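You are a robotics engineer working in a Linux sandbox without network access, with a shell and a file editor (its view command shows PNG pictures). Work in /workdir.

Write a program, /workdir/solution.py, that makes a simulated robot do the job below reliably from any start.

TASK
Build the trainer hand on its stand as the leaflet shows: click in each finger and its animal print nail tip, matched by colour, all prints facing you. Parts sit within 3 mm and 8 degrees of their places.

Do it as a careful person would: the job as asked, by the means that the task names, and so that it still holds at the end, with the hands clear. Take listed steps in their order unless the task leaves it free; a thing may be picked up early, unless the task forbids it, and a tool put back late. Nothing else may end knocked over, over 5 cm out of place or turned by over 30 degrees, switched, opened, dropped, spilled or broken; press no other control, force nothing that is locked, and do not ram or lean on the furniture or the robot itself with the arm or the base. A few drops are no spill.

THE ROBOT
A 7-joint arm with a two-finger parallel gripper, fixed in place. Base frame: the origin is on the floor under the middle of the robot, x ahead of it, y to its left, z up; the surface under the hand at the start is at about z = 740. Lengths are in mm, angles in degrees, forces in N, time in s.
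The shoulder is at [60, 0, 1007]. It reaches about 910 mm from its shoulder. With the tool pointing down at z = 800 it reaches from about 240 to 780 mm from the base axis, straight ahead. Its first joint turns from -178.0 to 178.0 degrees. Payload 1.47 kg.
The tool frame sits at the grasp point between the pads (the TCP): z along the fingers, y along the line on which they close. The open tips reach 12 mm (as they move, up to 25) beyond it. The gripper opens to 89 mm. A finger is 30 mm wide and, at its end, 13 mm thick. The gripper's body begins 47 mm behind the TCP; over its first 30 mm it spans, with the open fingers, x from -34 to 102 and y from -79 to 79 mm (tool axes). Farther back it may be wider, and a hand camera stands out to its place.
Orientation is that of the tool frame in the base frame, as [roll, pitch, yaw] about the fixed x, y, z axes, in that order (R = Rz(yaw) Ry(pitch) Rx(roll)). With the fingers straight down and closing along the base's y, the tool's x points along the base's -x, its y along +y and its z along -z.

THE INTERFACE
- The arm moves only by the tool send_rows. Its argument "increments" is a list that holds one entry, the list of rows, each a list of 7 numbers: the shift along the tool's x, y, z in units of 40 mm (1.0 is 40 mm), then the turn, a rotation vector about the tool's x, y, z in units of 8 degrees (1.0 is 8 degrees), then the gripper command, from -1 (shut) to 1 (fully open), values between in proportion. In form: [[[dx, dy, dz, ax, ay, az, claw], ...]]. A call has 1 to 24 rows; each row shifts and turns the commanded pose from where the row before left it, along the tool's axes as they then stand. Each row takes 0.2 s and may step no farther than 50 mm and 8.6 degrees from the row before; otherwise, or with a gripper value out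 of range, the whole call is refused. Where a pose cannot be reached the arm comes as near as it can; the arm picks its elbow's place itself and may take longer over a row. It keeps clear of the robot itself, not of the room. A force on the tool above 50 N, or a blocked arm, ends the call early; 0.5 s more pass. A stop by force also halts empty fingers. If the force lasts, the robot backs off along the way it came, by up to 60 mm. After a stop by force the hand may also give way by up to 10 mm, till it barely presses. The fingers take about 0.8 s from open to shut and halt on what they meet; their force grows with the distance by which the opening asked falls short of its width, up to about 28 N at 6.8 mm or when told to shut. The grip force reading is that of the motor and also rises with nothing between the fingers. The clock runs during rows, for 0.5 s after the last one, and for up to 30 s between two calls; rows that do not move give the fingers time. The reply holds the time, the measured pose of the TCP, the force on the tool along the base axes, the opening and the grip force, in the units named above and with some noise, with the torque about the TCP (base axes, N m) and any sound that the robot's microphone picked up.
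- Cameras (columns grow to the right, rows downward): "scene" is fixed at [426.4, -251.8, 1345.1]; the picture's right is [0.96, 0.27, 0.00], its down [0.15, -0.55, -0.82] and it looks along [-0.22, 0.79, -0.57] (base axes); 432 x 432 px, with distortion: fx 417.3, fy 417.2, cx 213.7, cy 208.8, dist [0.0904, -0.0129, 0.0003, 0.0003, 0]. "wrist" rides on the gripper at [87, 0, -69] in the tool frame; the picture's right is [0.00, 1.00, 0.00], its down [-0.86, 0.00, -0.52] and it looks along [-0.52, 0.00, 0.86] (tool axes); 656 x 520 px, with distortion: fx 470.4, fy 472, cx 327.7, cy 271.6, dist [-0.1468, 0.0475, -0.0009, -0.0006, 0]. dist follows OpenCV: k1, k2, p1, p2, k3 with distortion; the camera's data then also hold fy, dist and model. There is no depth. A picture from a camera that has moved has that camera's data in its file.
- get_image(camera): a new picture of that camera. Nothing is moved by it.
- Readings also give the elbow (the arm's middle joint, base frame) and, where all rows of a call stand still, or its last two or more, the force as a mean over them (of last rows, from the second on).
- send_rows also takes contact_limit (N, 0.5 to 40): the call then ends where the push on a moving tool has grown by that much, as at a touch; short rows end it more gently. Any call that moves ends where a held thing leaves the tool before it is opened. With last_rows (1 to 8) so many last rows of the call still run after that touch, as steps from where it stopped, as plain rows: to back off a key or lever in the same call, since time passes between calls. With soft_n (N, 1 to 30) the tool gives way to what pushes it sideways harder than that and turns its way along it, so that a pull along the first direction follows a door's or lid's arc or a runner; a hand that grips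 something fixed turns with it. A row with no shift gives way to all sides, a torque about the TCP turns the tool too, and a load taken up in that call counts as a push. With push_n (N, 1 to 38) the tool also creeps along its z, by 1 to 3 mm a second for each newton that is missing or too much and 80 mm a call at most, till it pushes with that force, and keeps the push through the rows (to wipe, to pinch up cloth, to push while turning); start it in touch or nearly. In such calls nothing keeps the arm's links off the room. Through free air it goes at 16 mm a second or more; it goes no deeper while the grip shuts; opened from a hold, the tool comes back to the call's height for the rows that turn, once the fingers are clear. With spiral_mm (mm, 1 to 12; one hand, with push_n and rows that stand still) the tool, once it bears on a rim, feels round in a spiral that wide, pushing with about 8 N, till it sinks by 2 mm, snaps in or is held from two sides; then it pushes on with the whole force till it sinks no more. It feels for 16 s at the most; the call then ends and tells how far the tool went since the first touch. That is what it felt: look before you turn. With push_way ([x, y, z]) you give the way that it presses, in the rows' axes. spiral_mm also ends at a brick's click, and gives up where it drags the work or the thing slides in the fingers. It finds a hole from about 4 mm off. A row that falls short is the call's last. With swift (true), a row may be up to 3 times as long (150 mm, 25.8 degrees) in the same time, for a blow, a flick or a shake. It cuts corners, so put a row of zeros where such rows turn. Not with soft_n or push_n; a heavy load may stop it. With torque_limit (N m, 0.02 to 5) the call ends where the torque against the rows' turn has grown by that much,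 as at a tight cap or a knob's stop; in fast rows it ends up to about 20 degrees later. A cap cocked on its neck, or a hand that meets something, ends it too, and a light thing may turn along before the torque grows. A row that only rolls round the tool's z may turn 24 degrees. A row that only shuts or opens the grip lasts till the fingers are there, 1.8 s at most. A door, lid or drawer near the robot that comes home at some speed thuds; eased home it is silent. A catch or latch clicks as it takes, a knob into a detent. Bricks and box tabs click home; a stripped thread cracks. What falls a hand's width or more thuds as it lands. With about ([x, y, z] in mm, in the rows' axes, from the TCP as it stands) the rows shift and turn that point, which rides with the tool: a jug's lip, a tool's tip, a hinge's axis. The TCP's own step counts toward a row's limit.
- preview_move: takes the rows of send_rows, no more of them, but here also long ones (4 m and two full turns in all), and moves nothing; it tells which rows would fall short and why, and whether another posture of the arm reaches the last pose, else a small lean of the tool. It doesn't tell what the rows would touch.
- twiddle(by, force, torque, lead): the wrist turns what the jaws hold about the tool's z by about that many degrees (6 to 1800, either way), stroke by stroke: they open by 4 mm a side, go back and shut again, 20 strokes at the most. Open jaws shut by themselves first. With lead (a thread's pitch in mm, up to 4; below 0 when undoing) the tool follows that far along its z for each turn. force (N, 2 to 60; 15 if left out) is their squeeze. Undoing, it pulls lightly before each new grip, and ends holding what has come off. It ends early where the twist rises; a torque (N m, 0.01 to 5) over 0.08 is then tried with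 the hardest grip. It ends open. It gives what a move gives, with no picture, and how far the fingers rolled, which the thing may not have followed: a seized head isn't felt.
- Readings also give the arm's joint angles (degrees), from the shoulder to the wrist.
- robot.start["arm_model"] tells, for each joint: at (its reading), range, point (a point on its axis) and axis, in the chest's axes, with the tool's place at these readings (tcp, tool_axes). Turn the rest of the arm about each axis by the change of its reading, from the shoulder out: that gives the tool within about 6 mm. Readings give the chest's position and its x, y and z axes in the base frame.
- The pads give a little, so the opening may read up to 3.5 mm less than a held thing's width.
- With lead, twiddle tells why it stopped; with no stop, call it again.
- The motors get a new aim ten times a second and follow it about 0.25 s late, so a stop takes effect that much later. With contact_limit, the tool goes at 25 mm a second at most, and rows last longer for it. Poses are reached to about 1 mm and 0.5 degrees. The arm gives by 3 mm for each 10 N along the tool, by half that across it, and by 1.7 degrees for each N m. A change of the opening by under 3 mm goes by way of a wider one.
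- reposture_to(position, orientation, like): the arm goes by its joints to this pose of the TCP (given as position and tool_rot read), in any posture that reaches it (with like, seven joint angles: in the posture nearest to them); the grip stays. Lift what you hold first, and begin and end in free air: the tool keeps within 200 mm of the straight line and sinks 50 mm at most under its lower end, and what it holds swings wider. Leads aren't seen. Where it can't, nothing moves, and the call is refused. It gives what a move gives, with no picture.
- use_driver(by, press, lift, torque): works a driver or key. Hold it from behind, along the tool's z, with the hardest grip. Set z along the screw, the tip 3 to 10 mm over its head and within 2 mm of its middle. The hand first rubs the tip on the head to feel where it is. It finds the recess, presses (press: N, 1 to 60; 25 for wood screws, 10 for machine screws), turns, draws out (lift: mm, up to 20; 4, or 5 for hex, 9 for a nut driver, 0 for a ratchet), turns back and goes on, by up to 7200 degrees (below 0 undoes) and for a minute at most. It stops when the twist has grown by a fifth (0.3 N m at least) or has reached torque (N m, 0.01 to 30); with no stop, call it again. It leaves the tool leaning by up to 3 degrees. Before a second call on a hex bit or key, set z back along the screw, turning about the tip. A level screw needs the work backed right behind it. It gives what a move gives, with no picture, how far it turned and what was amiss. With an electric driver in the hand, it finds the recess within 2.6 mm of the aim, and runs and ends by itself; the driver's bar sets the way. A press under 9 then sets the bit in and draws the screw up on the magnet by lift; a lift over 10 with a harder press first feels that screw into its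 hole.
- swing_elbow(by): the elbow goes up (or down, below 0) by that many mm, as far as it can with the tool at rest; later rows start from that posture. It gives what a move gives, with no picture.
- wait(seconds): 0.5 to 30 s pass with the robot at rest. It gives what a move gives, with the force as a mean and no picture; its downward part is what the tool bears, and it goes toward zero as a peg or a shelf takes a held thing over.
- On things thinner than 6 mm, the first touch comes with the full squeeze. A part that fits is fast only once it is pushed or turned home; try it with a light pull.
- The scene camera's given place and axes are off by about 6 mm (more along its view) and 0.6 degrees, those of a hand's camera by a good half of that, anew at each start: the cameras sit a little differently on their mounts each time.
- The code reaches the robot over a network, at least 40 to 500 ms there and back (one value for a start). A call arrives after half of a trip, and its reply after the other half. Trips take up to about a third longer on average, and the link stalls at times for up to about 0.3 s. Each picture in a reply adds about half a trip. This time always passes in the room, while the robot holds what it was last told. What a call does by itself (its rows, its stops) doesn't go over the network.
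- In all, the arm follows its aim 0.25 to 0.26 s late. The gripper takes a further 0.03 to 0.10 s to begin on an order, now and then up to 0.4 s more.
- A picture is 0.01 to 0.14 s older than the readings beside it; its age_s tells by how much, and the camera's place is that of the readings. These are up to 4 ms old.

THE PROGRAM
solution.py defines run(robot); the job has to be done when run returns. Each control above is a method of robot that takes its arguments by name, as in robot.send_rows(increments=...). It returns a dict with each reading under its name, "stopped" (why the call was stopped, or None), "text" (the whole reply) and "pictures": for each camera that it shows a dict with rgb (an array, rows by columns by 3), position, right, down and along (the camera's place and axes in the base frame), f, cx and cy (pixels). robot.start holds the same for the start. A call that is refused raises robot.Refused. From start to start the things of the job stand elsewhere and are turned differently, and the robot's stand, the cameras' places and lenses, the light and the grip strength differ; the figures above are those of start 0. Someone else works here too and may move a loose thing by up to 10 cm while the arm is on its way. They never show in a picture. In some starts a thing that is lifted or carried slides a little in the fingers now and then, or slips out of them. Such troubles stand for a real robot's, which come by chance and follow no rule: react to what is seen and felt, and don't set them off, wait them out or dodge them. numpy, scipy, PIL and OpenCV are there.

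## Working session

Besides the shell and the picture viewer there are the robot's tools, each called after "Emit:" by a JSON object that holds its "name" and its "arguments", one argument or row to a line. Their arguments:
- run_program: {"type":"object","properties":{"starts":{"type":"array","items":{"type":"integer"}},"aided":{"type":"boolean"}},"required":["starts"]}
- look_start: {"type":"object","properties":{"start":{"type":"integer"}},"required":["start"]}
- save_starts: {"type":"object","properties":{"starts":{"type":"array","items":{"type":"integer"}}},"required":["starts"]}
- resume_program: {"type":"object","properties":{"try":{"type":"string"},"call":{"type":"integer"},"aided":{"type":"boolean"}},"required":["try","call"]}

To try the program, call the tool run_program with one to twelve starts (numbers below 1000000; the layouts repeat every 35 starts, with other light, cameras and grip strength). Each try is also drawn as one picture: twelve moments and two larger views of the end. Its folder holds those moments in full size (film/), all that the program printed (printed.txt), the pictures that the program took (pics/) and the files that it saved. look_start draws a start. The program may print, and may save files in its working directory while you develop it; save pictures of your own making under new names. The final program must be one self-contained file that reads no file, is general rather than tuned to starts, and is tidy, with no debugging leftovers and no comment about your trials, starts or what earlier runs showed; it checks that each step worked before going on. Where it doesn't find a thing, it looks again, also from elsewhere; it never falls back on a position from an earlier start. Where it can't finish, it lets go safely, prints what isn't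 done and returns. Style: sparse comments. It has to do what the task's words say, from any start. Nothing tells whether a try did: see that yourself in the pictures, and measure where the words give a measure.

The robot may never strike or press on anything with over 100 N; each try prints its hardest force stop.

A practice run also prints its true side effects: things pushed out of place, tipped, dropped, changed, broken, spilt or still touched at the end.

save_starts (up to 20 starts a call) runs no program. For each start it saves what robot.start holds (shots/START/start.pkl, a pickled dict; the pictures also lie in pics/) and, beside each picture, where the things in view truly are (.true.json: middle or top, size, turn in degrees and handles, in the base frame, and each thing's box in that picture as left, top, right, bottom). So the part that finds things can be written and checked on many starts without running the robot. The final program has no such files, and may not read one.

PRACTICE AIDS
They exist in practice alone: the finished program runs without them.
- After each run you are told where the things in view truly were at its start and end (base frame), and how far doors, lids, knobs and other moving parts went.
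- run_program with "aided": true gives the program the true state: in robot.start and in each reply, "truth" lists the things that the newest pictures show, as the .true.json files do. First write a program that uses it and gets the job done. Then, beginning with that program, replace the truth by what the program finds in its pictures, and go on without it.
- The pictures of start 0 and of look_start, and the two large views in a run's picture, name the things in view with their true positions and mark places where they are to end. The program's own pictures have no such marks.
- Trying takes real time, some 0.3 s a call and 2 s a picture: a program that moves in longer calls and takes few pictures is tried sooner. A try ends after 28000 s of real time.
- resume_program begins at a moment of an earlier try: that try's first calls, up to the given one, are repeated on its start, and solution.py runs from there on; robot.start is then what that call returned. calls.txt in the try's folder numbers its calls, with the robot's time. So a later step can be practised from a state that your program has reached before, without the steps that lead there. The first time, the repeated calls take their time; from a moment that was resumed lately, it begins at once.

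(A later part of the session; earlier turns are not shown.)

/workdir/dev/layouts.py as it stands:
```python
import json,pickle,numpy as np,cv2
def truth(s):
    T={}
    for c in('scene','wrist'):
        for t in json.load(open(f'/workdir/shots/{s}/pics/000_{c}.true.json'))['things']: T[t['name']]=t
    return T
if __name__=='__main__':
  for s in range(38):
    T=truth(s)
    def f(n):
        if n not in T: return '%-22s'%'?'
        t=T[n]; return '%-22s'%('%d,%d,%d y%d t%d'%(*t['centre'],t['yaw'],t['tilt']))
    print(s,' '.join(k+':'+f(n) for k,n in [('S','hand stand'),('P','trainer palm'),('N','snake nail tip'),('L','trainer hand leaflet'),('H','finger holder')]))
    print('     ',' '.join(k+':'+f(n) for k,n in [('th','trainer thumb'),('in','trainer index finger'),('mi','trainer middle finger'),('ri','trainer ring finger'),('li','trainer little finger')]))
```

```bash
cd /workdir/dev; cat src/g_job.py; cat simplan.py
```

```text
# ---------------------------------------------------------------- the job

SURVEY = [(610, 80, 100), (610, 55, 100), (610, 30, 100), (470, 40, 90), (470, 70, 90)]
PEG_PLAY = 6.0
TRIES = 12


class Job:
    def __init__(self, robot):
        self.arm, self.bench, self.table = Arm(robot), Bench(), None
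        self.load = self.rest = None
        self.surveys, self.stale = 0, True
        self.part, self.tool = self.bench.palm, None
        self.setbacks, self.failed, self.parked = Counter(), [], 0
        self.fingers = [self.bench.fingers[c] for c in (YELLOW, WHITE, PINK, GREEN, ORANGE)]
        self.nails = [self.bench.nails[c] for c in (YELLOW, PINK, WHITE, GREEN, ORANGE)]

    # ------------------------------------------------------------ looking

    def go(self, goal):
        done = self.arm.travel(goal, self.bench.cloud(), self.load)
        self.check_load()
        if not done:
            raise Trouble("the arm did not get there")

    def look_at(self, point, azimuth=None, away=220, elevation=80):
        """A picture of the point, from the first of several places that the arm gets to."""
        azimuth = bearing(self.arm.kin.shoulder - point) if azimuth is None else azimuth
        for farther, steeper, aside in product((0, 70, 150), (0, 15, 30), (0, 35, -35)):
            goal = looking(point, azimuth + aside, elevation + steeper, away + farther)
            cloud, ends = self.bench.cloud(), self.arm.kin.postures(goal)
            if ends and self.arm.gap(goal, ends[0], cloud, self.load) > 25 and self.arm.route(goal, cloud, self.load):
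                self.go(goal)
                return self.arm.picture()
        raise Trouble("there is no place to look from")

    def survey(self):
        """Looks over the whole table, each time from other places, and finds what is not known."""
        arm, bench = self.arm, self.bench
        aside, self.surveys = (0, 9, -9)[self.surveys % 3], self.surveys + 1
        first = self.table is None
        if first or not self.load:
            arm.line(arm.kin.drawn_in(shifted(arm.aim, UP * max(TABLE + 360 - arm.aim[2, 3], 0) * first)))
            arm.width = OPEN
        views = []
        for r, azimuth, elevation in SURVEY:
            point = heading(azimuth + aside) * r + [arm.kin.shoulder[0], 0, TABLE]
            if arm.travel(looking(point, azimuth + aside + 180, elevation, 450), bench.cloud(), self.load):
                views.append(arm.picture())
            self.check_load()
        if len(views) < 3:
            raise Trouble("the table could not be looked over")
        if first:
            bench.calibrate(views)
        self.table = Table(views)
        large = [thing for thing in bench.things if thing not in bench.nails]
        for thing in large:
            if thing.T is not None and not (thing.held or thing.fast) and bench.inspect(thing, views) < 0.4:
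                bench.lose(thing)
        for thing in large:
            if thing.T is None and not thing.fast:
                bench.locate(thing, views, self.table.spots)
            if first and thing is bench.finger_holder:
                bench.calibrate(views)
        if not bench.known():
            raise Trouble("no part of the kit is in sight")
        bench.room = self.table.obstacles(views, [t for t in bench.known() if not t.held])
        self.look_at_stand()
        if first:
            bench.calibrate(views)
        self.find_nails(views)
        self.stale = False

    def look_at_stand(self):
        bench, stand, palm = self.bench, self.bench.stand, self.bench.palm
        if palm.base is stand:
            T = palm.T
            stand.T = upright(stand.T[:3, 3], bearing(T[:, 0]))
            palm.T = T
        elif stand.T is not None:
            view = self.look_at(apply(stand.T, UP * STAND_PEG))
            self.confirm(stand, view)
            stand.T = upright(stand.T[:3, 3], peg_yaw(view, stand.T))
            stand.views += [view]

    def find_nails(self, views):
        bench, holder = self.bench, self.bench.tip_holder
        lost = [nail for nail in bench.things if nail in bench.nails and nail.T is None and not nail.fast]
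        if lost and holder.T is not None:
            view = self.look_at(apply(holder.T, UP * 35), bearing(-holder.T[:, 1]), 260, 55)
            self.confirm(holder, view)
            lost = [nail for nail in lost if not bench.locate(nail, [view], self.table.spots[:0])]
        for nail in lost:
            bench.locate(nail, views, self.table.spots)

    def confirm(self, thing, view, variants=False):
        """Refits the thing to the view; True if it was where it was thought to be."""
        before, middle = thing.T, thing.middle
        if self.bench.inspect(thing, [view], variants) < 0.27:
            self.give_up_on(thing, f"the {thing.name} is not where it was")
        return norm(thing.middle - middle) < 3 and angle(before, thing.T) < (8 if thing.standing else 20)

    def give_up_on(self, thing, why):
        """Forgets the thing's place, so that it is looked for anew."""
        self.bench.lose(thing)
        self.stale = True
        raise Trouble(why)

    def glance(self):
        """A picture from where the arm is, which also tells whether anything in it was moved."""
        view = self.arm.picture()
        for thing in self.bench.gone(view):
            self.give_up_on(thing, f"the {thing.name} was moved")
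        return view

    # ------------------------------------------------------------ handling

    def check_load(self):
        if self.load and self.arm.opening < 0.4 * self.load.held.width:
            part, self.load, self.tool = self.load, None, None
            part.put(None)
            self.give_up_on(part, f"the {part.name} slipped out")

    def widest(self, part, tool, grasp):
        """The widest opening round the part that still has room."""
        cloud = self.bench.cloud(part)
        for play in (10, 7, 5):
            if min(hand_gap(shifted(tool, UP * z), grasp.width + 2 * play, cloud) for z in (0, 20, HOVER)) > 4:
                break
        else:
            play = PLAY
        return min(grasp.width + 2 * min(play, 10 - 4 * grasp.touch), OPEN)

    def take(self, part, grasp):
        """Grips the part, if a close look shows it as planned."""
        arm, self.tool = self.arm, part.T @ grasp.T
        arm.width = opening = self.widest(part, self.tool, grasp)
        self.go(shifted(self.tool, UP * HOVER))
        before, planned, self.tool = part.T, self.tool, None
        view, (home, seat) = self.glance(), self.bench.home(part)
        if part.base is home and part is not self.bench.palm:
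            self.confirm(home, view)
            self.confirm(part, view)
            part.T = upright(part.T[:3, 3], bearing(home.T[:, 0]))
        elif not self.confirm(part, view, True):
            return False
        self.tool = tool = part.T @ grasp.T
        if not part.standing:
            tool[:3, :3] = turn(UP, bearing(part.T[:, 2]) - bearing(before[:, 2])) @ planned[:3, :3]
            tool[2, 3] = planned[2, 3]
        arm.settle(shifted(tool, UP * 30))
        if not arm.line(shifted(tool, UP * (1 + 4 * grasp.touch)), 5, contact_limit=3):
            self.give_up_on(part, f"the jaws met something on their way to the {part.name}")
        if grasp.touch:
            arm.settle(shifted(tool, UP * 4))
            arm.line(shifted(tool, -UP * 4), 0.7, contact_limit=1.5)
        else:
            arm.settle(tool)
        arm.grip(0, 2)
        if not grasp.width - 4 - 0.04 * grasp.width < arm.opening < grasp.width + 3 or arm.opening < 1:
            arm.grip(opening)
            self.give_up_on(part, f"the jaws missed the {part.name}")
        centred = pose(Y * -(inv(arm.T) @ tool)[1, 3]) @ inv(arm.T) @ part.T
        self.load, self.rest, grasp.T = part, part.T, inv(centred)
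        part.put(centred, held=grasp)
        return True

    def let_go(self, base):
        """Opens the jaws and draws them off upwards."""
        arm, part = self.arm, self.load
        opening = self.widest(part, arm.T, part.held)
        part.put(arm.T @ part.T, base)
        self.load = self.tool = None
        arm.grip(opening)
        arm.line(shifted(arm.aim, UP * HOVER), 10, 2)
        return arm.picture()

    def pick(self, part, grasp):
        """Lifts the part, or presses it home if it sits in its own seat already."""
        home, seat = self.bench.home(part)
        seated = part.base is home and part is not self.bench.palm and grasp.square
        if not self.take(part, grasp):
            return
        if seated:
            return self.set_down(home, seat, True)
        self.arm.line(shifted(self.arm.aim, UP * HOVER), 10)
        self.check_load()

    def depth(self, base):
        """How far the held part goes into the base."""
        return 0 if base is None else STAND_PEG - STAND_TOP if base is self.bench.stand else -self.load.mesh.V[:, 2].min()

    def over(self, base, seat, height):
        """The tool's pose with the held part that high over a seat of the base, or of the table."""
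        return shifted(base.T @ seat if base else seat, UP * height) @ inv(self.load.T)

    def place(self, base, T):
        """Brings the held part over its place, looks at both and sets it down."""
        arm, bench, part = self.arm, self.bench, self.load
        seat, depth = inv(base.T) @ T if base else T, self.depth(base)
        self.tool = self.over(base, seat, 0)
        self.go(self.over(base, seat, depth + 25))
        view, before = self.glance(), part.T
        edge_on = part in bench.nails and part.held.square
        if not edge_on and bench.inspect(part, [view], True) < 0.3:
            part.T = before
            if base:
                self.failed += [self.tool]
                raise Trouble(f"the {part.name} does not sit well in the jaws")
        part.held.T, planned, self.tool = inv(part.T), self.tool, None
        if base:
            self.confirm(base, view)
        if distance(planned, self.over(base, seat, 0)) > 6 or angle(planned, self.over(base, seat, 0)) > 6:
            return
        twisted = spun(seat, (0, 12, -12)[self.setbacks[part] % 3])
        if base and part in bench.fingers and not part.held.square:
            seat = twisted if self.planner(part).effort(base.T @ twisted, part.held, 0.1) < np.inf else seat
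        self.tool = self.over(base, seat, 0)
        if arm.line(self.over(base, seat, depth + 4), 5, contact_limit=3):
            arm.settle(self.over(base, seat, depth + 3), 0.5)
        self.set_down(base, seat, base is bench.home(part)[0] and part is not bench.palm)

    def press(self, force, rows=4, **options):
        self.arm.stay(rows, push_n=force, push_way=(-self.arm.aim[2, :3]).tolist(), **options)

    def holds(self):
        """Whether the held part resists a light pull."""
        start = self.arm.aim
        held_back = not self.arm.line(shifted(start, UP * 6), 2, contact_limit=1.6)
        self.arm.line(start, 2, 1)
        return held_back

    def set_down(self, base, seat, clicks):
        """Lowers the held part into the seat; it is pressed till it clicks only if the jaws hold it square."""
        arm, part, depth = self.arm, self.load, self.depth(base)
        loosely = clicks and not part.held.square and part in self.fingers
        end, arm.heard = 4.0 * loosely, ""

        def height():
            return arm.T[2, 3] - self.over(base, seat, end)[2, 3]

        def snapped():
            return "snap" in arm.heard

        free = arm.force[2] < 2.5
        for below in (0,) if loosely else (2, 6):
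            free = free and arm.line(self.over(base, seat, end - below), 3, contact_limit=3) and not snapped()
        self.check_load()
        if base and ((free and not loosely) or height() > depth + 10):
            self.give_up_on(base, f"the {base.name} was not met where it was seen")
        if base and height() > 2.5 and not snapped():
            self.press(1.5 if loosely else 8, 8, **{"spiral_mm": 3} if height() + end > depth - 2.5 else {})
        if clicks and not loosely and not snapped():
            self.press(14)
        if arm.force[2] > 2.5:
            self.press(1)
        self.check_load()
        fast = clicks and (snapped() or (not loosely and height() < 2.5 and self.holds()))
        if not fast and (height() > (3 if base else 12) or (clicks and not loosely)):
            self.stale |= part is self.bench.palm
            raise Trouble(f"the {part.name} did not go in")
        view = self.let_go(base)
        if base:
            part.T = base.T @ (self.bench.home(part)[1] if clicks else seat)
        part.fast = fast
        if not (fast and part in self.nails):
            self.confirm(part, view)

    def back_off(self):
        """Draws the tool up and out of whatever it is in."""
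        arm = self.arm
        arm.take_aim()
        if arm.gap(arm.aim, arm.q, self.bench.cloud(), self.load) < 15 or arm.T[2, 3] < TABLE + 300:
            arm.line(shifted(arm.aim, UP * 30), 10)
            arm.line(arm.kin.drawn_in(shifted(arm.aim, UP * 20)), 20)

    # ------------------------------------------------------------ the steps

    def front(self):
        """The yaw at which the prints face the robot across the table's edge."""
        return self.table.yaw + wrap(bearing(self.bench.stand.T[:, 3]) - 90 - self.table.yaw) / 2

    def in_place(self, part):
        return part.fast or (part is self.bench.palm and part.base is self.bench.stand)

    def planner(self, part):
        return Planner(self.bench, self.table, self.arm.kin, part, self.failed)

    def moves(self, part, goals=None):
        """The moves that bring the part home, or to its holder while its home is not ready."""
        bench = self.bench
        base, seat = bench.home(part)
        if part.T is None or (part is bench.palm and base.T is None):
            return []
        if part is bench.palm and abs(wrap(bearing(base.T[:, 0]) - self.front())) > 90:
            base.T = spun(base.T, 180)
        ready = part is bench.palm or (self.in_place(base) and base.T is not None)
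        goals = goals or ([(base, base.T @ seat)] if ready else bench.holes(part, (0, 180)))
        planner = self.planner(part)
        if part.base is base and part is not bench.palm:
            grasp = min((g for g in top_grasps(bench, part) if g.square), key=lambda g: g.cost + planner.effort(goals[0][1], g))
            return [(grasp, *goals[0])] * int(planner.effort(goals[0][1], grasp) < np.inf)
        return planner.plan(goals, self.rest if part.held else part.T) if goals else []

    def step(self, parts):
        """Does the next thing towards fitting one of the parts; False if there is no way for any."""
        for part in parts:
            moves = self.moves(part)
            if moves:
                self.part, (grasp, base, T) = part, moves[0]
                self.place(base, T) if part.held else self.pick(part, grasp)
                return True
        return False

    def shut_in(self):
        """The fingers that could not be fetched any more once the palm is on its stand."""
        bench = self.bench
        left = [finger for finger in self.fingers if finger.T is not None and not finger.fast]
        before = [(thing, thing.T, thing.base) for thing in [bench.palm] + left]
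        bench.palm.put(upright(apply(bench.stand.T, UP * STAND_TOP), self.front()), bench.stand)
        for _ in range(len(left)):
            finger = next((finger for finger in left if self.moves(finger)), None)
            if finger is None:
                break
            finger.put(bench.palm.T @ bench.home(finger)[1], bench.palm)
            left.remove(finger)
        for thing, T, base in before:
            thing.put(T, base)
        return left

    def face_front(self):
        """Turns the stand by the palm, which then goes back to the middle of its play on the peg."""
        arm, bench, stand, palm = self.arm, self.bench, self.bench.stand, self.bench.palm
        self.part, planner = stand, self.planner(palm)
        by = wrap(self.front() - bearing(stand.T[:, 0]))

        def effort(grasp):
            outward = (spun(palm.T, by / 2) @ grasp.T)[:2, 0] @ unit(palm.T[:2, 3])
            return grasp.cost - 5 * outward + max(planner.effort(spun(palm.T, k * by), grasp) for k in (0, 0.5, 1))

        grasp = min(top_grasps(bench, palm), key=effort)
        if effort(grasp) == np.inf:
            raise Trouble("there is no room to turn the stand")
        if not self.take(palm, grasp):
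            return
        axis, start, over = pose(stand.T[:3, 3]), arm.aim, by + np.sign(by) * PEG_PLAY
        ahead = wrap(bearing(self.rest[:, 0]) - bearing(stand.T[:, 0]))
        for yaws in (np.linspace(0, over - ahead, int(abs(over) / 5) + 2), np.linspace(over, by, 4) - ahead):
            if not arm.follow([spun(axis, yaw) @ inv(axis) @ start for yaw in np.r_[yaws, yaws[-1]]]):
                break
        stand.T = spun(stand.T, bearing((arm.T @ palm.T)[:, 0]) - bearing(stand.T[:, 0]))
        self.confirm(palm, self.let_go(stand))

    def check_hand(self):
        """Looks at the hand from the front: each fitted part has to show in its place."""
        bench, palm = self.bench, self.bench.palm
        self.part = palm
        self.arm.width = OPEN
        view = self.look_at(apply(palm.T, [-10, 0, 130]), bearing(-palm.T[:, 1]), 300, 45)
        self.confirm(palm, view)
        for part in self.fingers + self.nails:
            if part.fast and not bench.shows(part, view):
                part.fast, self.part = False, part
                self.give_up_on(part, f"the {part.name} does not show in its place")

    def advance(self):
        """Does the next thing that is to be done; False when nothing is left that can be done."""
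        bench, palm = self.bench, self.bench.palm
        todo = [[part for part in parts if not self.in_place(part) and self.setbacks[part] < TRIES
                 and (part is palm or self.in_place(bench.home(part)[0]))] for parts in ([palm], self.fingers, self.nails)]
        parts = next((parts for parts in todo if parts), [])
        if self.stale:
            self.survey()
        elif self.load:
            if self.setbacks[self.load] >= TRIES or not self.step([self.load]):
                self.put_down()
        elif parts == [palm] and bench.stand.T is not None and self.parked < TRIES and self.step(self.shut_in()):
            self.parked += 1
        elif self.in_place(palm) and self.askew() and self.setbacks[bench.stand] < 3:
            self.face_front()
        elif not parts:
            if self.in_place(palm):
                self.check_hand()
            return False
        elif not self.step(parts):
            self.setbacks.update(parts * 2)
            self.stale = True
        return True

    def askew(self):
        built = any(finger.fast for finger in self.fingers)
        return abs(wrap(self.front() - bearing(self.bench.stand.T[:, 0]))) > (30 if built else 12)

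    def put_down(self):
        """Puts the held part into its holder or on a free place."""
        self.part = part = self.load
        self.setbacks[part] += 1
        moves = self.moves(part, self.bench.holes(part, (0, 180)) + self.planner(part).clearings(self.rest))
        if moves and self.setbacks[part] < 2 * TRIES:
            return self.place(*moves[0][1:])
        self.arm.line(shifted(self.arm.aim, UP * (TABLE - self.arm.aim[2, 3])), 10, contact_limit=3)
        self.let_go(None)
        self.give_up_on(part, f"the {part.name} was put down where the arm was")

    def build(self):
        for _ in range(30 * TRIES):
            try:
                if not self.advance():
                    break
            except Trouble as trouble:
                print("Setback:", trouble)
                self.setbacks[self.part] += 1
                self.failed += [self.tool] * (self.tool is not None)
                self.tool = None
                self.back_off()
            if self.setbacks[self.part] > 3 * TRIES:
                break
        self.back_off()
        left = [part.name for part in [self.bench.palm] + self.fingers + self.nails if not self.in_place(part)]
        print("Not fitted: " + ", ".join(left) if left else "The hand is built.")


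def run(robot):
    Job(robot).build()
from harness import *
from layouts import truth
import json
class FakeTable: pass
def bench_for(s):
    T={}
    for k in (s,s+35):
        try: T={**truth(k),**T}
        except Exception: pass
    B=Bench(); mi,ri=T['trainer middle finger'],T['trainer ring finger']
    U=lambda t:upright([*t['centre'][:2],740],t['yaw'])
    B.stand.put(U(T['hand stand'])); B.tip_holder.put(U(T['snake nail tip'])); B.finger_holder.put(U(mi)@pose([44.5,0,0]))
    if 'trainer palm' in T: B.palm.put(U(T['trainer palm'])@pose([14.5,0,0]))
    for i,f in enumerate(B.fingers):
        t=T['trainer '+f.name]
        if t['tilt']<30: f.put(B.finger_holder.T@pose([44.5*[-2,1,-1,2,0][i],0,20]),B.finger_holder)
        else:
            r=f.lying(0 if t['tilt']>80 else 60); A=upright([0,0,740],t['yaw'])@r; f.put(shifted(A,(np.array(t['centre'])-apply(A,f.mesh.middle))*[1,1,0]))
    import glob
    for fn in glob.glob('/tmp/bench_*'):
        if int(fn[:-4].split('start')[1])%35==s and s!=13:
            P,tab,room=pickle.load(open(fn,'rb'))
            for t in B.things[:9]:
                if P[t.name][0] is not None: t.put(P[t.name][0],B.finger_holder if P[t.name][1] else None)
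            if '014' in fn:
                for i,n in enumerate(B.nails): n.put(B.tip_holder.T@pose([35.5*[1,-2,2,0,-1][i],0,20]),B.tip_holder)
                B.room=room; return B,tab
    for i,n in enumerate(B.nails): n.put(B.tip_holder.T@pose([35.5*[1,-2,2,0,-1][i],0,20]),B.tip_holder)
    tab=FakeTable(); tab.yaw=-45; back,left=heading(45)[:2],heading(135)[:2]
    d,sd=np.mgrid[372:1000:5,-300:560:5]; tab.xy=d[...,None]*back+sd[...,None]*left; tab.bare=np.ones(d.shape,bool)
    t=T.get('trainer hand leaflet')
    if t is None:
        far=max((x.cloud[:,:2]@back).max() for x in B.known()); t=dict(centre=[*(back*(far+25+96)+left*(B.finger_holder.T[:2,3]@left)),873],yaw=-45,size=[420,193,265],tilt=0)
    g=np.mgrid[-210:211:10,0:194:10].reshape(2,-1).T
    B.room=apply(upright([*t['centre'][:2],740],t['yaw']),np.c_[g[:,0],g[:,1]-96,np.minimum(20+1.5*g[:,1],270)])
    return B,tab
class Rb: pass
def job_for(s):
    r=Rb(); r.start=pickle.load(open(f'/workdir/shots/{s}/start.pkl','rb')); J=Job(r); B,tab=bench_for(s)
    if B.palm.T is None: B.palm.put(upright([100,600,740],0))
    J.bench,J.table,J.stale,J.part=B,tab,False,B.palm; J.fingers=[B.fingers[c] for c in (0,1,4,3,2)]; J.nails=[B.nails[c] for c in (0,4,1,3,2)]
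    J.out=[]
    def pick(p,g):
        J.e=g.cost+J.planner(p).effort(p.T,g)
        if p.base is B.home(p)[0] and g.square and p is not B.palm: p.fast=True; J.out.append('!%.0f'%J.e); return
        J.rest,J.load=p.T,p; p.put(inv(g.T),held=g)
    def place(b,T):
        p=J.load; g=p.held; J.load=None; e=J.e+J.planner(p).effort(T,g); p.put(T,b); home=b is B.home(p)[0]
        p.fast=home and p is not B.palm and (g.square or p in B.nails)
        if not(home and g.square and e<3): J.out.append('%s:%s%s%d/%.0f'%(p.name[:2],'.' if home else 'H' if b else 'S','E' if g.width>50 else '',round(np.degrees(np.arccos(-g.T[2,2]))),e))
    def face(): B.stand.T=upright(B.stand.T[:3,3],J.front())
    def survey(): J.stale=False; J.out.append('?'); J.setbacks.update([p for p in J.setbacks]*TRIES)
    J.pick,J.place,J.face_front,J.survey,J.check_hand=pick,place,face,survey,lambda:0
    return J
def finish(J):
    for _ in range(80):
        if not J.advance(): break
    return ' '.join(J.out+['FAIL '+p.name for p in J.fingers+J.nails if not p.fast])
if __name__=='__main__':
  for s in map(int,sys.argv[1:]):
    t0=time.time(); print(s,finish(job_for(s)),'%.0fs'%(time.time()-t0),flush=True)
```

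```bash
cd /workdir/dev; cat src/e_bench.py
```

```text
# ---------------------------------------------------------------- what is on the table

ON_TABLE = np.array([3, 3, 0.4, 0.15, 0.15, 4])
IN_SEAT = np.array([1.5, 1.5, 0.8, 1.5, 1.5, 6])
LOOSE = np.array([3, 3, 1.5, 8, 8, 8])
IN_HAND = np.array([3, 1.5, 3, 4, 5, 4])
SQUARE_IN_HAND = np.array([2, 0.3, 3, 0.4, 3, 0.4])
MOUNT_DOUBT = np.array([4, 4, 6, 0.5, 0.5, 0.5])
CELL = 5.0


def spun(T, yaw):
    return T @ upright([0, 0, 0], yaw)


def peg_yaw(view, stand):
    """The direction in which the bright top of the stand's peg is longest."""
    xy = np.mgrid[-15:15.1:0.5, -15:15.1:0.5].reshape(2, -1).T
    uv = view.project(np.c_[xy, np.full(len(xy), STAND_PEG - 2)] + stand[:3, 3])
    u, v = np.clip(uv + 0.5, 0, view.size - 1).astype(int).T
    light = view.image[v, u].sum(1)
    dark, bright = np.percentile(light, [40, 90])
    weights = np.clip((light - dark) / (bright - dark + 1) * 4 - 1, 1e-6, 1)
    return bearing(np.linalg.eigh(np.cov(xy.T, aweights=weights))[1][:, 1])


class Bench:
    def __init__(self):
        self.stand = Thing("stand", stand_mesh())
        self.finger_holder = Thing("finger holder", holder_mesh(FINGER_HOLDER))
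        self.tip_holder = Thing("tip holder", holder_mesh(TIP_HOLDER))
        self.palm = Thing("palm", palm_mesh(), rolls=(0, 180, 90, 270))
        self.fingers = [Thing(name, finger_mesh(c), c, (0, 180, 60, 300, 120, 240), False)
                        for c, name in enumerate(FINGER_NAMES)]
        self.nails = [Thing(name + " nail tip", nail_mesh(c), c, (0, 180), False) for c, name in enumerate(PRINT_NAMES)]
        white_last = [YELLOW, ORANGE, GREEN, PINK, WHITE]
        self.things = [self.stand, self.finger_holder, self.tip_holder, self.palm]
        self.things += [self.fingers[c] for c in white_last] + [self.nails[c] for c in white_last]
        self.room = np.zeros((0, 3))

    def known(self, *but):
        return [t for t in self.things if t.T is not None and t not in but]

    def cloud(self, *but):
        return np.vstack([self.room] + [t.cloud for t in self.known(*but) if not t.held])

    def home(self, part):
        """What the part belongs on, and its pose there in that thing's frame."""
        if part is self.palm:
            return self.stand, pose([0, 0, STAND_TOP])
        if part in self.fingers:
            return self.palm, pose(SOCKETS[part.colour])
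        return self.fingers[part.colour], pose(slot_of(part.colour))

    def holes(self, part, yaws=(0,)):
        """The free holes of the part's holder, as (holder, pose)."""
        holder, pitch = (self.finger_holder, FINGER_PITCH) if part in self.fingers else (self.tip_holder, TIP_PITCH)
        if part is self.palm or holder.T is None:
            return []
        holes = [holder.T @ pose([k * pitch, 0, HOLDER_TOP]) for k in range(-2, 3)]
        others = [t for t in self.known(part) if t.base is holder]
        return [(holder, spun(T, yaw)) for T in holes for yaw in yaws if all(distance(T, t.T) > 10 for t in others)]

    def seats(self, part):
        """The (base, pose) seats that the part may be found in."""
        if part.main == DARK:
            return []
        base, seat = self.home(part)
        yaws = [] if base.T is None or base.held else range(0, 360, 6) if part is self.palm else [0]
        return [(base, spun(base.T @ seat, yaw)) for yaw in yaws] + self.holes(part)

    @staticmethod
    def doubt(thing):
        if thing.held:
            return SQUARE_IN_HAND if thing.held.square else IN_HAND
        return IN_SEAT if thing.base else ON_TABLE if thing.T[2, 2] > 0.999 else LOOSE

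    def sights(self, thing, views):
        others = [t for t in self.known(thing) if t.main != DARK or thing.main == DARK]
        sights = [(view, view.unexplained(others)) for view in views]
        if thing.main == DARK:
            for _, labels in sights:
                labels[(labels <= SKIN) & (labels != WHITE)] = UNKNOWN
        return sights

    def fit(self, thing, views, base, T):
        """Fits the thing from that pose on; gives the share of its edges that were found, and the pose."""
        thing.base, thing.T = base, T
        return refine([(thing, views, self.doubt(thing))], self.known(), (10, 6, 3, 2, 2))[0], thing.T

    def resting_places(self, thing, spots):
        """Each way in which the thing may rest, with the spots where it may: on the table, on a low thing, or leaning."""
        yield from ((rest, spots) for rest in thing.rests)
        lows = [t for t in self.known() if t.main == DARK and thing.main != DARK and len(spots)]
        if lows:
            away = cKDTree(np.vstack([t.cloud[:, :2] for t in lows])).query(spots)[0]
            rests = [rest for rest in thing.rests if rest[2, 2] < 0.9][:2]
            yield from ((shifted(rest, UP * (STAND_TOP + HOLDER_TOP) / 2), spots[away < 5]) for rest in rests)
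            for rest, pitch in product(rests, (1, -1, 2, -2)):
                T = pose(R=turn(X, pitch * 600 / (thing.mesh.radius + 5))) @ rest
                yield shifted(T, -UP * apply(T, thing.mesh.V)[:, 2].min()), spots[away < thing.mesh.radius]

    def locate(self, thing, views, spots):
        """Looks for the thing in its seats and over the spots; True if it is found."""
        thing.put(None)
        sights, fits, top = self.sights(thing, views), [(0, 0, None, None)], 0
        for rest, spots in [(None, spots), *self.resting_places(thing, spots)]:
            lenient = 0.55 if rest is None and thing in self.nails else 1
            options = self.seats(thing) if rest is None else [(None, T) for T in search(thing, rest, spots, sights)]
            scores = likeness(thing, np.array([T for _, T in options]), sights) if options else np.zeros(0)
            top = scores.max(initial=max(top, 0.13 * lenient))
            for k in [k for k in np.argsort(-scores)[:2] if scores[k] > 0.6 * top]:
                share, T = self.fit(thing, views, *options[k])
                score = likeness(thing, T[None], sights)[0]
                fits += [(share + 0.15 * score, share, options[k][0], T)] * int(share > 0.45 * lenient and score > 0.15 * lenient)
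            if max(fit[1] for fit in fits) > 0.68:
                break
        _, share, base, T = max(fits, key=lambda fit: fit[0])
        backwards = share and thing.main == DARK and T[:2, 1] @ T[:2, 3] < 0
        thing.put(spun(T, 180) if backwards else T, base)
        thing.views = list(views)
        return T is not None

    def variants(self, thing, views):
        """Poses that look much like the thing's from afar, or that it may have slid to in the jaws."""
        T = thing.T
        if thing.held:
            P = thing.cloud
            pivot = pose(P[np.argsort(norm(P - UP * (tip_reach(views[0].opening) - 8), axis=1))[:len(P) // 5]].mean(0))
            down, swing = -views[0].tool[2, :3] * [1, 0, 1], unit(np.cross(Y, T[:3, 2]))
            slides = [pose(down * by, turn(Y, tilt)) for by, tilt in product((0, 4, 8), (0, 10, -10, 22, -22))][1:]
            slides += [pose(R=turn(swing, by)) for by in (7, -7, 15, -15) if not thing.held.square]
            return [pivot @ slide @ inv(pivot) @ T for slide in slides]
        if thing.base is self.finger_holder:
            return [spun(T, 180)]
        if thing in self.fingers + self.nails and thing.base is None:
            core, rests = thing.points.mean(0), [thing.lying(roll) for roll in range(0, 360, 30 if thing in self.fingers else 180)]
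            rests = [spun(np.eye(4), bearing(T[:, 2]) - bearing(rest[:, 2])) @ rest for rest in rests]
            return [shifted(rest, apply(T, core) - apply(rest, core)) for rest in rests]
        return []

    def inspect(self, thing, views, variants=False):
        """Refits the thing to the views; gives the share of its edges that they show."""
        if thing.standing and not thing.held:
            thing.T = upright(thing.T[:3, 3], bearing(thing.T[:, 0]))
        options = self.variants(thing, views) if variants else []
        fits = [self.fit(thing, views, thing.base, thing.T)]
        fits += [self.fit(thing, views, thing.base, T) for T in options if not thing.held or fits[0][0] < 0.6]
        merits = [share - 0.04 * (k > 0) for k, (share, _) in enumerate(fits)]
        best = fits[int(np.argmax(merits))][1]
        share, thing.T = self.fit(thing, views, thing.base, best)
        return share

    def shows(self, thing, view):
        """Whether the view has the thing's colour where it should be."""
        P, N, material = thing.probes[0]
        T = view.parent(thing) @ thing.T
        facing = (unit(apply(T, P)) * (N @ T[:3, :3].T)).sum(1) < -0.3
        return np.mean(view.read(view.labels, apply(T, P[facing])) == material[facing]) > 0.25

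    def gone(self, view):
        """The things in whose place the view shows mostly bare table."""
        labels = view.unexplained([])
        for thing in self.known(*self.nails):
            found = view.read(labels, apply(view.parent(thing), thing.cloud))
            if not thing.held and (found == TOP).sum() > 0.6 * max((found != UNKNOWN).sum(), 0.5 * len(found)):
                yield thing

    def lose(self, thing):
        """Forgets where the thing is, with all that is fast to it or sits on it."""
        while thing.fast:
            thing = thing.base
        for rider in self.things:
            if rider.base is thing and not rider.fast:
                self.lose(rider)
        if not thing.held:
            thing.put(None)

    def calibrate(self, views):
        """Fits the camera's mount to the jaws in these views and to all that has been seen."""
        jaws = Thing("jaws", views[0].hand)
        jaws.put(np.eye(4), held=True)
        targets = [(t, t.views, self.doubt(t)) for t in self.known() if t.views and t not in self.nails]
        if targets:
            return refine(targets + [(jaws, views[:2], np.full(6, 0.2))], self.known(), (5, 3, 2, 2), MOUNT_DOUBT)
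        view, shifts = views[0], np.mgrid[-10:11, -10:11, -14:15].reshape(3, -1).T
        grey = cv2.GaussianBlur(np.mean([v.image[..., 1] for v in views], 0), (0, 0), 2)
        P, _, normal, _ = outline(view, jaws, [], 6)
        u, v = np.moveaxis(np.clip(view.pixels(P - shifts[:, None]), 0, view.size - 1).astype(int), -1, 0)
        down, right = np.gradient(grey)
        contrast = np.sqrt(abs(right[v, u] * normal[:, 0] + down[v, u] * normal[:, 1])).sum(1)
        view.mount[:] = view.mount @ pose(shifts[contrast.argmax()])
        return refine([(jaws, views, np.full(6, 0.01))], [], (5, 3, 2), MOUNT_DOUBT * [1, 1, 1, 0.01, 0.01, 0.01])


def ground(sights, xy):
    """Which of the places show bare table in some view, and which show something else in any."""
    points = np.c_[xy.reshape(-1, 2), np.full(xy.size // 2, TABLE)]
    found = np.array([view.read(labels, apply(inv(view.T), points)) for view, labels in sights])
    return (found == TOP).any(0).reshape(xy.shape[:-1]), (found != UNKNOWN).any(0).reshape(xy.shape[:-1])


class Table:
    """The table's top as a grid: rows go from the front edge to the back, columns to the left."""

    def __init__(self, views):
        sights = [(view, view.unexplained([])) for view in views]
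        xy = np.moveaxis(np.mgrid[-400:1100:CELL, -300:1200:CELL], 0, -1)
        hull = cv2.convexHull(xy[self.largest(ground(sights, xy)[0])].astype(np.float32))[:, 0]
        sides = np.roll(hull, -1, 0) - hull
        front = sides[np.argmin(hull[:, 0] * sides[:, 1] - hull[:, 1] * sides[:, 0])]
        self.yaw = wrap(bearing(front))
        self.back, self.left = heading(self.yaw + 90)[:2], heading(self.yaw + 180)[:2]
        depth, side = np.mgrid[(hull @ self.back).min():1050:CELL, -700:(hull @ self.left).max():CELL]
        self.xy = depth[..., None] * self.back + side[..., None] * self.left
        self.bare = self.largest(ground(sights, self.xy)[0])
        self.spots = self.xy[cv2.distanceTransform((~self.bare).astype(np.uint8), cv2.DIST_L2, 5) * CELL < 70]

    @staticmethod
    def largest(mask):
        mask = cv2.morphologyEx(mask.astype(np.uint8), cv2.MORPH_OPEN, np.ones((3, 3)))
        _, labels, stats, _ = cv2.connectedComponentsWithStats(mask)
        return labels == 1 + stats[1:, cv2.CC_STAT_AREA].argmax() if len(stats) > 1 else labels < 0

    def obstacles(self, views, things):
        """Points on all that is not kit: it rises behind the last bare place, and a wall ends the table."""
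        bare, seen = ground([(view, view.unexplained(things)) for view in views], self.xy)
        in_view = ground([(view, view.unexplained([])) for view in views], self.xy)[1]
        kit = cKDTree(np.vstack([t.cloud[:, :2] for t in things])).query(self.xy, distance_upper_bound=12)[0] < 12
        taken = ~(self.largest(bare) | kit | (in_view & ~seen))
        taken[:4] = False
        taken = cv2.morphologyEx(taken.astype(np.uint8), cv2.MORPH_OPEN, np.ones((3, 3))) > 0
        rows = np.arange(len(taken))[:, None]
        height = np.minimum(20 + 1.5 * CELL * (rows - np.maximum.accumulate(rows * ~taken)), 270)
        some = np.zeros_like(taken)
        some[::2, ::2] = True
        some &= taken & (norm(self.xy, axis=2) < 1050) & (self.xy[..., 1] > -100)
        rim = some & (cv2.erode(taken.astype(np.uint8), np.ones((5, 5))) == 0)
        points = [np.c_[self.xy[some], TABLE + height[some]]]
        points += [np.c_[self.xy[rim & (height > z)], np.full((rim & (height > z)).sum(), TABLE + z)] for z in range(5, 270, 15)]
        wall = self.xy[0, -1] + np.arange(-300, 700, 25)[:, None] * self.back
        return np.vstack(points + [np.c_[wall, np.full(len(wall), TABLE + z)] for z in range(10, 700, 25)])
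```

View /workdir/start0/pics/000_scene.png

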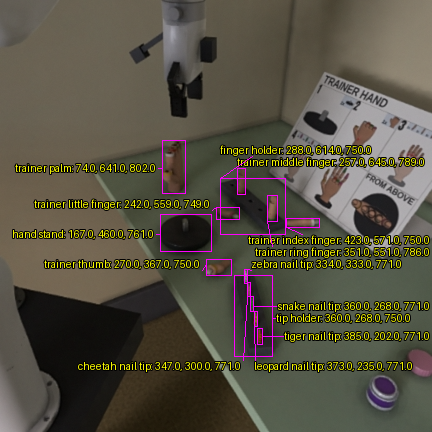

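```bash
cd /workdir/dev; cat /tmp/o1.txt | tail -2; cat /tmp/d3.py; cat harness.py; cat devrun.py; ls /workdir /workdir/tries 2>/dev/null | head -60
```

```text
16 li:H53/1 li:H30/6 ? FAIL thumb FAIL index finger FAIL leopard nail tip FAIL zebra nail tip 122s
17 th:.42/2 !0 in:S124/1 in:.61/0 !0 li:SE91/3 li:.61/0 !0 14s
from simplan import *
import collections
def why(P,T,g):
    tool=T@g.T; above=shifted(tool,UP*HOVER); k=P.kin
    if tool[2,2]>-.2: return 'up'
    r=max(norm(k.wrist(tool)),norm(k.wrist(above)))
    if r>REACH: return 'reach'
    h=hand_heights(tool,g.width)
    if h[:2].min()<1.2: return 'jawlow'
    if h[2:].min()<4.5: return 'low%d'%h.argmin()
    for t in P.bench.known(P.part)+[None]:
        c=t.cloud if t else P.bench.room
        for hh in (0,20,45):
            if hand_gap(shifted(tool,UP*hh),min(g.width+7,89),c,8)<1.5:
                m,hf=hand_boxes(min(g.width+7,89)); Q=(c-tool[:3,3]-UP*hh)@tool[:3,:3]
                return 'hit %s box%d'%(t.name[:8] if t else 'room',np.argmin([norm(np.maximum(abs(Q-a)-b,0),axis=1).min() for a,b in zip(m,hf)]))
    Q=k.postures(tool)
    if not Q: return 'noposture'
    if max(k.links_gap(q,P.cloud) for q in Q)<=8: return 'links'
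    return 'ok' if P.effort(T,g)<99 else 'above'
def tau(g): return round(np.degrees(np.arccos(-g.T[2,2])))
if __name__=='__main__':
  for s,c in [(2,0),(4,0),(5,4),(15,4),(28,0),(29,4),(31,1)]:
    B,tab=bench_for(s); kin=Kinematics(pickle.load(open(f'/workdir/shots/{s}/start.pkl','rb')))
    face=(tab.yaw+bearing(B.stand.T[:,3])-90)/2; B.stand.put(upright(B.stand.T[:3,3],face)); B.palm.put(B.stand.T@pose([0,0,18]),B.stand)
    for k in range(5):
        if k!=c: B.fingers[k].put(B.palm.T@pose(SOCKETS[k]),B.palm)
    p=B.fingers[c]; P=Planner(B,tab,kin,p,[]); G=grasps_for(B,p,p.T)
    print(s,p.name,len(G),'start',dict(collections.Counter(why(P,p.T,g) for g in G[120:])))
    print('   goal',dict(collections.Counter(why(P,B.palm.T@pose(SOCKETS[c]),g) for g in G[:120])))
    for h,T in B.holes(p)[::2]:
        print('   hole r%d'%norm((T[:3,3]-kin.shoulder)[:2]),[(tau(g),why(P,spun(T,180),g)) for g in G[120:127]], dict(collections.Counter(why(P,spun(T,180),g) for g in G[:120])).get('ok'))
from lib import *
import pickle,time,sys
np.set_printoptions(suppress=True,precision=2,linewidth=200)
CAL=pickle.load(open('/workdir/dev/cal.pkl','rb'))
def truth_cloud(T,skip=()):
    C=[]
    for n,t in T.items():
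        if any(s in n for s in skip): continue
        h=np.array(t['size'])/2
        if t['tilt']>30: h=h[[0,2,1]]
        P=box_cloud(-h,h,8 if h.max()<150 else 20)
        if 'leaflet' in n: P=P[P[:,2]<(P[:,1]+h[1])/h[1]*h[2]*1.3-h[2]+15]
        C.append(P@turn(UP,t['yaw']).T+t['centre'])
    return np.vstack(C)
def down(p,yaw): return pose(p,turn(UP,yaw)@np.diag([1.,-1,-1]))
def overlay(view,things,others=()):
    im=(np.clip(view.rgb.astype(float)*1.5/255,0,1)**0.85*255).astype(np.uint8); im=cv2.resize(im,None,fx=2,fy=2,interpolation=cv2.INTER_CUBIC)
    for t in things:
        P,uv,n,_=outline(view,t,list(things)+list(others),4)
        for p in uv*2+.5: cv2.circle(im,(int(p[0]*16),int(p[1]*16)),14,(0,255,255),-1,cv2.LINE_AA,4)
    return im
def brief(A):
    r=A.reply; extra={k:v for k,v in r.items() if k not in('text','pictures','truth','clock','position','tool_rot','force','moment','opening','gripper_force','joint angles','elbow','chest position','chest axes','mean force','arm_model') and v is not None and not k.startswith('joints allow') and not k.startswith('stopped in')}
    extra={k[:40]:str(v)[:(45 if k=='stopped' and 'as much' in v else 200)] for k,v in extra.items()}
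    return '%.0fs p%s f%s m%s o%.1f %s'%(r['clock'],r['position'],A.force.round(1),r['moment'],r['opening'],extra)
class Spy:
    def __init__(s,robot): s._r=robot; s.start=robot.start; s.Refused=robot.Refused; s.n=0; s.f=open('spy.pkl','wb'); s.dump(('start',{},robot.start))
    def dump(s,x):
        r=dict(x[2])
        if 'pictures' in r: r['pictures']={k:dict(p,rgb=cv2.imencode('.png',p['rgb'])[1]) for k,p in r['pictures'].items()}
        pickle.dump((x[0],x[1],r),s.f); s.f.flush()
    def __getattr__(s,n):
        def call(**kw):
            try: r=getattr(s._r,n)(**kw)
            except s.Refused as e: print('REFUSED',n,str(e)[:150]); raise
            s.n+=1; s.dump((n,kw,r)); return r
        return call
def spied(run):
    import glob
    f=open(glob.glob(f'/workdir/runs/{run}*/spy.pkl')[0],'rb'); L=[]
    while True:
        try: L.append(pickle.load(f))
        except Exception: break
        for p in L[-1][2].get('pictures',{}).values(): p['rgb']=cv2.imdecode(p['rgb'],1)
    return L
def tool_of(r): return pose(r['position'],Rotation.from_euler('xyz',r['tool_rot'],degrees=True).as_matrix())
def views_of(run,mount=None):
    mount=np.eye(4) if mount is None else mount; V=[]; o=89; T={}
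    for n,kw,r in spied(run):
        o=r.get('opening',o)
        for t in r.get('truth',[]): T.setdefault(t['name'],t)
        if n=='get_image' and 'wrist' in r['pictures']: V.append(View(r['pictures']['wrist'],o,mount,V[-1].tint if V else None))
    return V,T
def true_things(T):
    out=[]
    def add(n,mesh,Tm,c=None): t=Thing(n,mesh,c); t.T=Tm; out.append(t)
    for n,t in T.items():
        c=np.array(t['centre']); U=upright([*c[:2],740],t['yaw'])
        if n=='hand stand': add(n,stand_mesh(),U)
        if n=='trainer palm': add(n,palm_mesh(),U@pose([14.5,0,0]))
        if n=='finger holder': add(n,holder_mesh(FINGER_HOLDER),U)
        if n=='tip holder': add(n,holder_mesh(TIP_HOLDER),U)
        for i in range(5):
            if n=='trainer '+FINGER_NAMES[i]:
                m=finger_mesh(i); R=turn(UP,t['yaw'])@turn(X,t['tilt'])
                add(n,m,pose(c-R@(m.middle-[0,0,.6]),R),i)
            if n==PRINT_NAMES[i]+' nail tip': add(n,nail_mesh(i),shifted(U,UP*20),i)
    return out
class Done(BaseException): pass
class Replay:
    class Refused(Exception): pass
    def __init__(s,run,upto=10**9): s.L=spied(run); s.start=s.L[0][2]; s.n=0; s.upto=upto
    def __getattr__(s,n):
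        def call(**kw):
            s.n+=1
            if s.n>=min(len(s.L),s.upto+1): raise Done()
            assert s.L[s.n][0]==n,(s.n,n,s.L[s.n][0]); return s.L[s.n][2]
        return call
def state_of(J):
    return dict(things={t.name:(t.local,t.base and t.base.name,t.held,t.fast) for t in J.bench.things},table=J.table,room=J.bench.room.astype(np.float32),mount=J.arm.mount.copy(),tint=J.arm.tint,
        load=J.load and J.load.name,rest=J.rest,aim=J.arm.aim,width=J.arm.width,reply={k:v for k,v in J.arm.reply.items() if k not in('pictures','text','truth')},surveys=J.surveys,failed=J.failed)
def restore(J,S):
    by={t.name:t for t in J.bench.things}
    for n,(T,b,h,f) in S['things'].items(): t=by[n]; t.local,t.base,t.held,t.fast=T,by.get(b),h,f
    J.table,J.bench.room,J.arm.tint,J.load,J.rest,J.surveys=S['table'],S['room'],S['tint'],by.get(S['load']),S['rest'],S['surveys']
    J.failed=S.get('failed',[]); J.stale=False; J.arm.mount[:]=S['mount']; J.arm.read(S['reply']); J.arm.aim,J.arm.width=S['aim'],S['width']; return J
from harness import *
import lib,os,traceback
OUT=None
def log(*a): print(*a,file=OUT,flush=True)
def fm(x,d=1): return '['+' '.join('%.*f'%(d,v) for v in x)+']'
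def instrument():
    n=[0]
    oi=Bench.inspect
    def inspect(s,t,views,variants=False):
        T0=t.T; m0=t.middle; r=oi(s,t,views,variants)
        if len(views)==1:
            n[0]+=1
            try:
                im=overlay(views[0],[t],s.known()); c=np.clip(views[0].pixels(apply(views[0].parent(t),t.middle))*2,[300,300],[1012,740]).astype(int)
                cv2.imwrite('o%03d.jpg'%n[0],im[c[1]-300:c[1]+300,c[0]-300:c[0]+300][::-1,::-1,::-1])
            except Exception as e: log('overlay',e)
        log('   see#%d %s %.2f d%s r%s'%(n[0],t.name,r,fm(t.middle-m0),fm(turn_of(inv(T0)@t.T))),'held' if t.held else '')
        return r
    Bench.inspect=inspect
    ol=Bench.locate
    def locate(s,t,*a,**k):
        r=ol(s,t,*a,**k); log('   locate',t.name,r and (fm(t.middle,0),round(bearing(t.T[:,0])),fm(t.T[2,:3],2),t.base and t.base.name)); return r
    Bench.locate=locate
    om=Job.moves
    def moves(s,p,*a,**k):
        t0=time.time(); r=om(s,p,*a,**k)
        if getattr(s,'dry',0): return r
        if not p.held or not r or time.time()-t0>4: log(' plan',p.name,[('%s t%d w%.0f c%.1f'%(b.name if b else 'table',np.degrees(np.arccos(-g.T[2,2])),g.width,g.cost)) for g,b,T in r],'%.1fs'%(time.time()-t0))
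        return r
    Job.moves=moves
    osh=Job.shut_in
    def shut_in(s):
        s.dry=1; t0=time.time(); r=osh(s); s.dry=0; log(' shut_in',[p.name for p in r],'%.0fs'%(time.time()-t0)); return r
    Job.shut_in=shut_in
    def wrapm(name):
        o=getattr(Job,name)
        def f(s,*a,**k):
            log('%s %s @%.0fs call %d'%(name.upper(),' '.join(x.name for x in (s.load,)+a if isinstance(x,Thing)),s.arm.reply['clock'],s.arm.robot.n))
            if s.table is not None: pickle.dump(state_of(s),open('state%d.pkl'%s.arm.robot.n,'wb'))
            try: return o(s,*a,**k)
            except Trouble as e: log('  !! TROUBLE',e,brief(s.arm)); raise
            finally:
                if name=='survey' and s.table is not None: pickle.dump(({t.name:(t.T,t.base and t.base.name) for t in s.bench.things},s.table,s.bench.room,s.arm.mount),open('bench%d.pkl'%s.surveys,'wb'))
        setattr(Job,name,f)
    for name in('survey','take','place','face_front','check_hand','put_down'): wrapm(name)
    of=Arm.follow
    def follow(s,path,**o):
        r=of(s,path,**o)
        if o or not r or (len(path)<=3 and s.width==0 and all(T is path[0] for T in path) and s.reply['gripper_force']>5 and getattr(s,'_w',1)!=0):
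            log('     ',{k:v for k,v in o.items() if k!='push_way'},'dz%.1f'%(s.T[2,3]-path[-1][2,3]),brief(s))
        s._w=s.width
        return r
    Arm.follow=follow
def run(robot):
    global OUT
    OUT=open('out.txt','w'); robot=Spy(robot); instrument(); t0=time.time()
    J=Job(robot)
    try: J.build()
    except Exception: log(traceback.format_exc()); print(traceback.format_exc()[-600:])
    B=J.bench
    for t in B.fingers+B.nails:
        if t.fast and t.T is not None: log('  rel',t.name,fm(untwist(inv(B.home(t)[1])@t.local)))
    log('END real %.0fs cpu %.0fs'%(time.time()-t0,time.process_time()))
/workdir:
dev
pics
runs
shots
solution.py
start0
```

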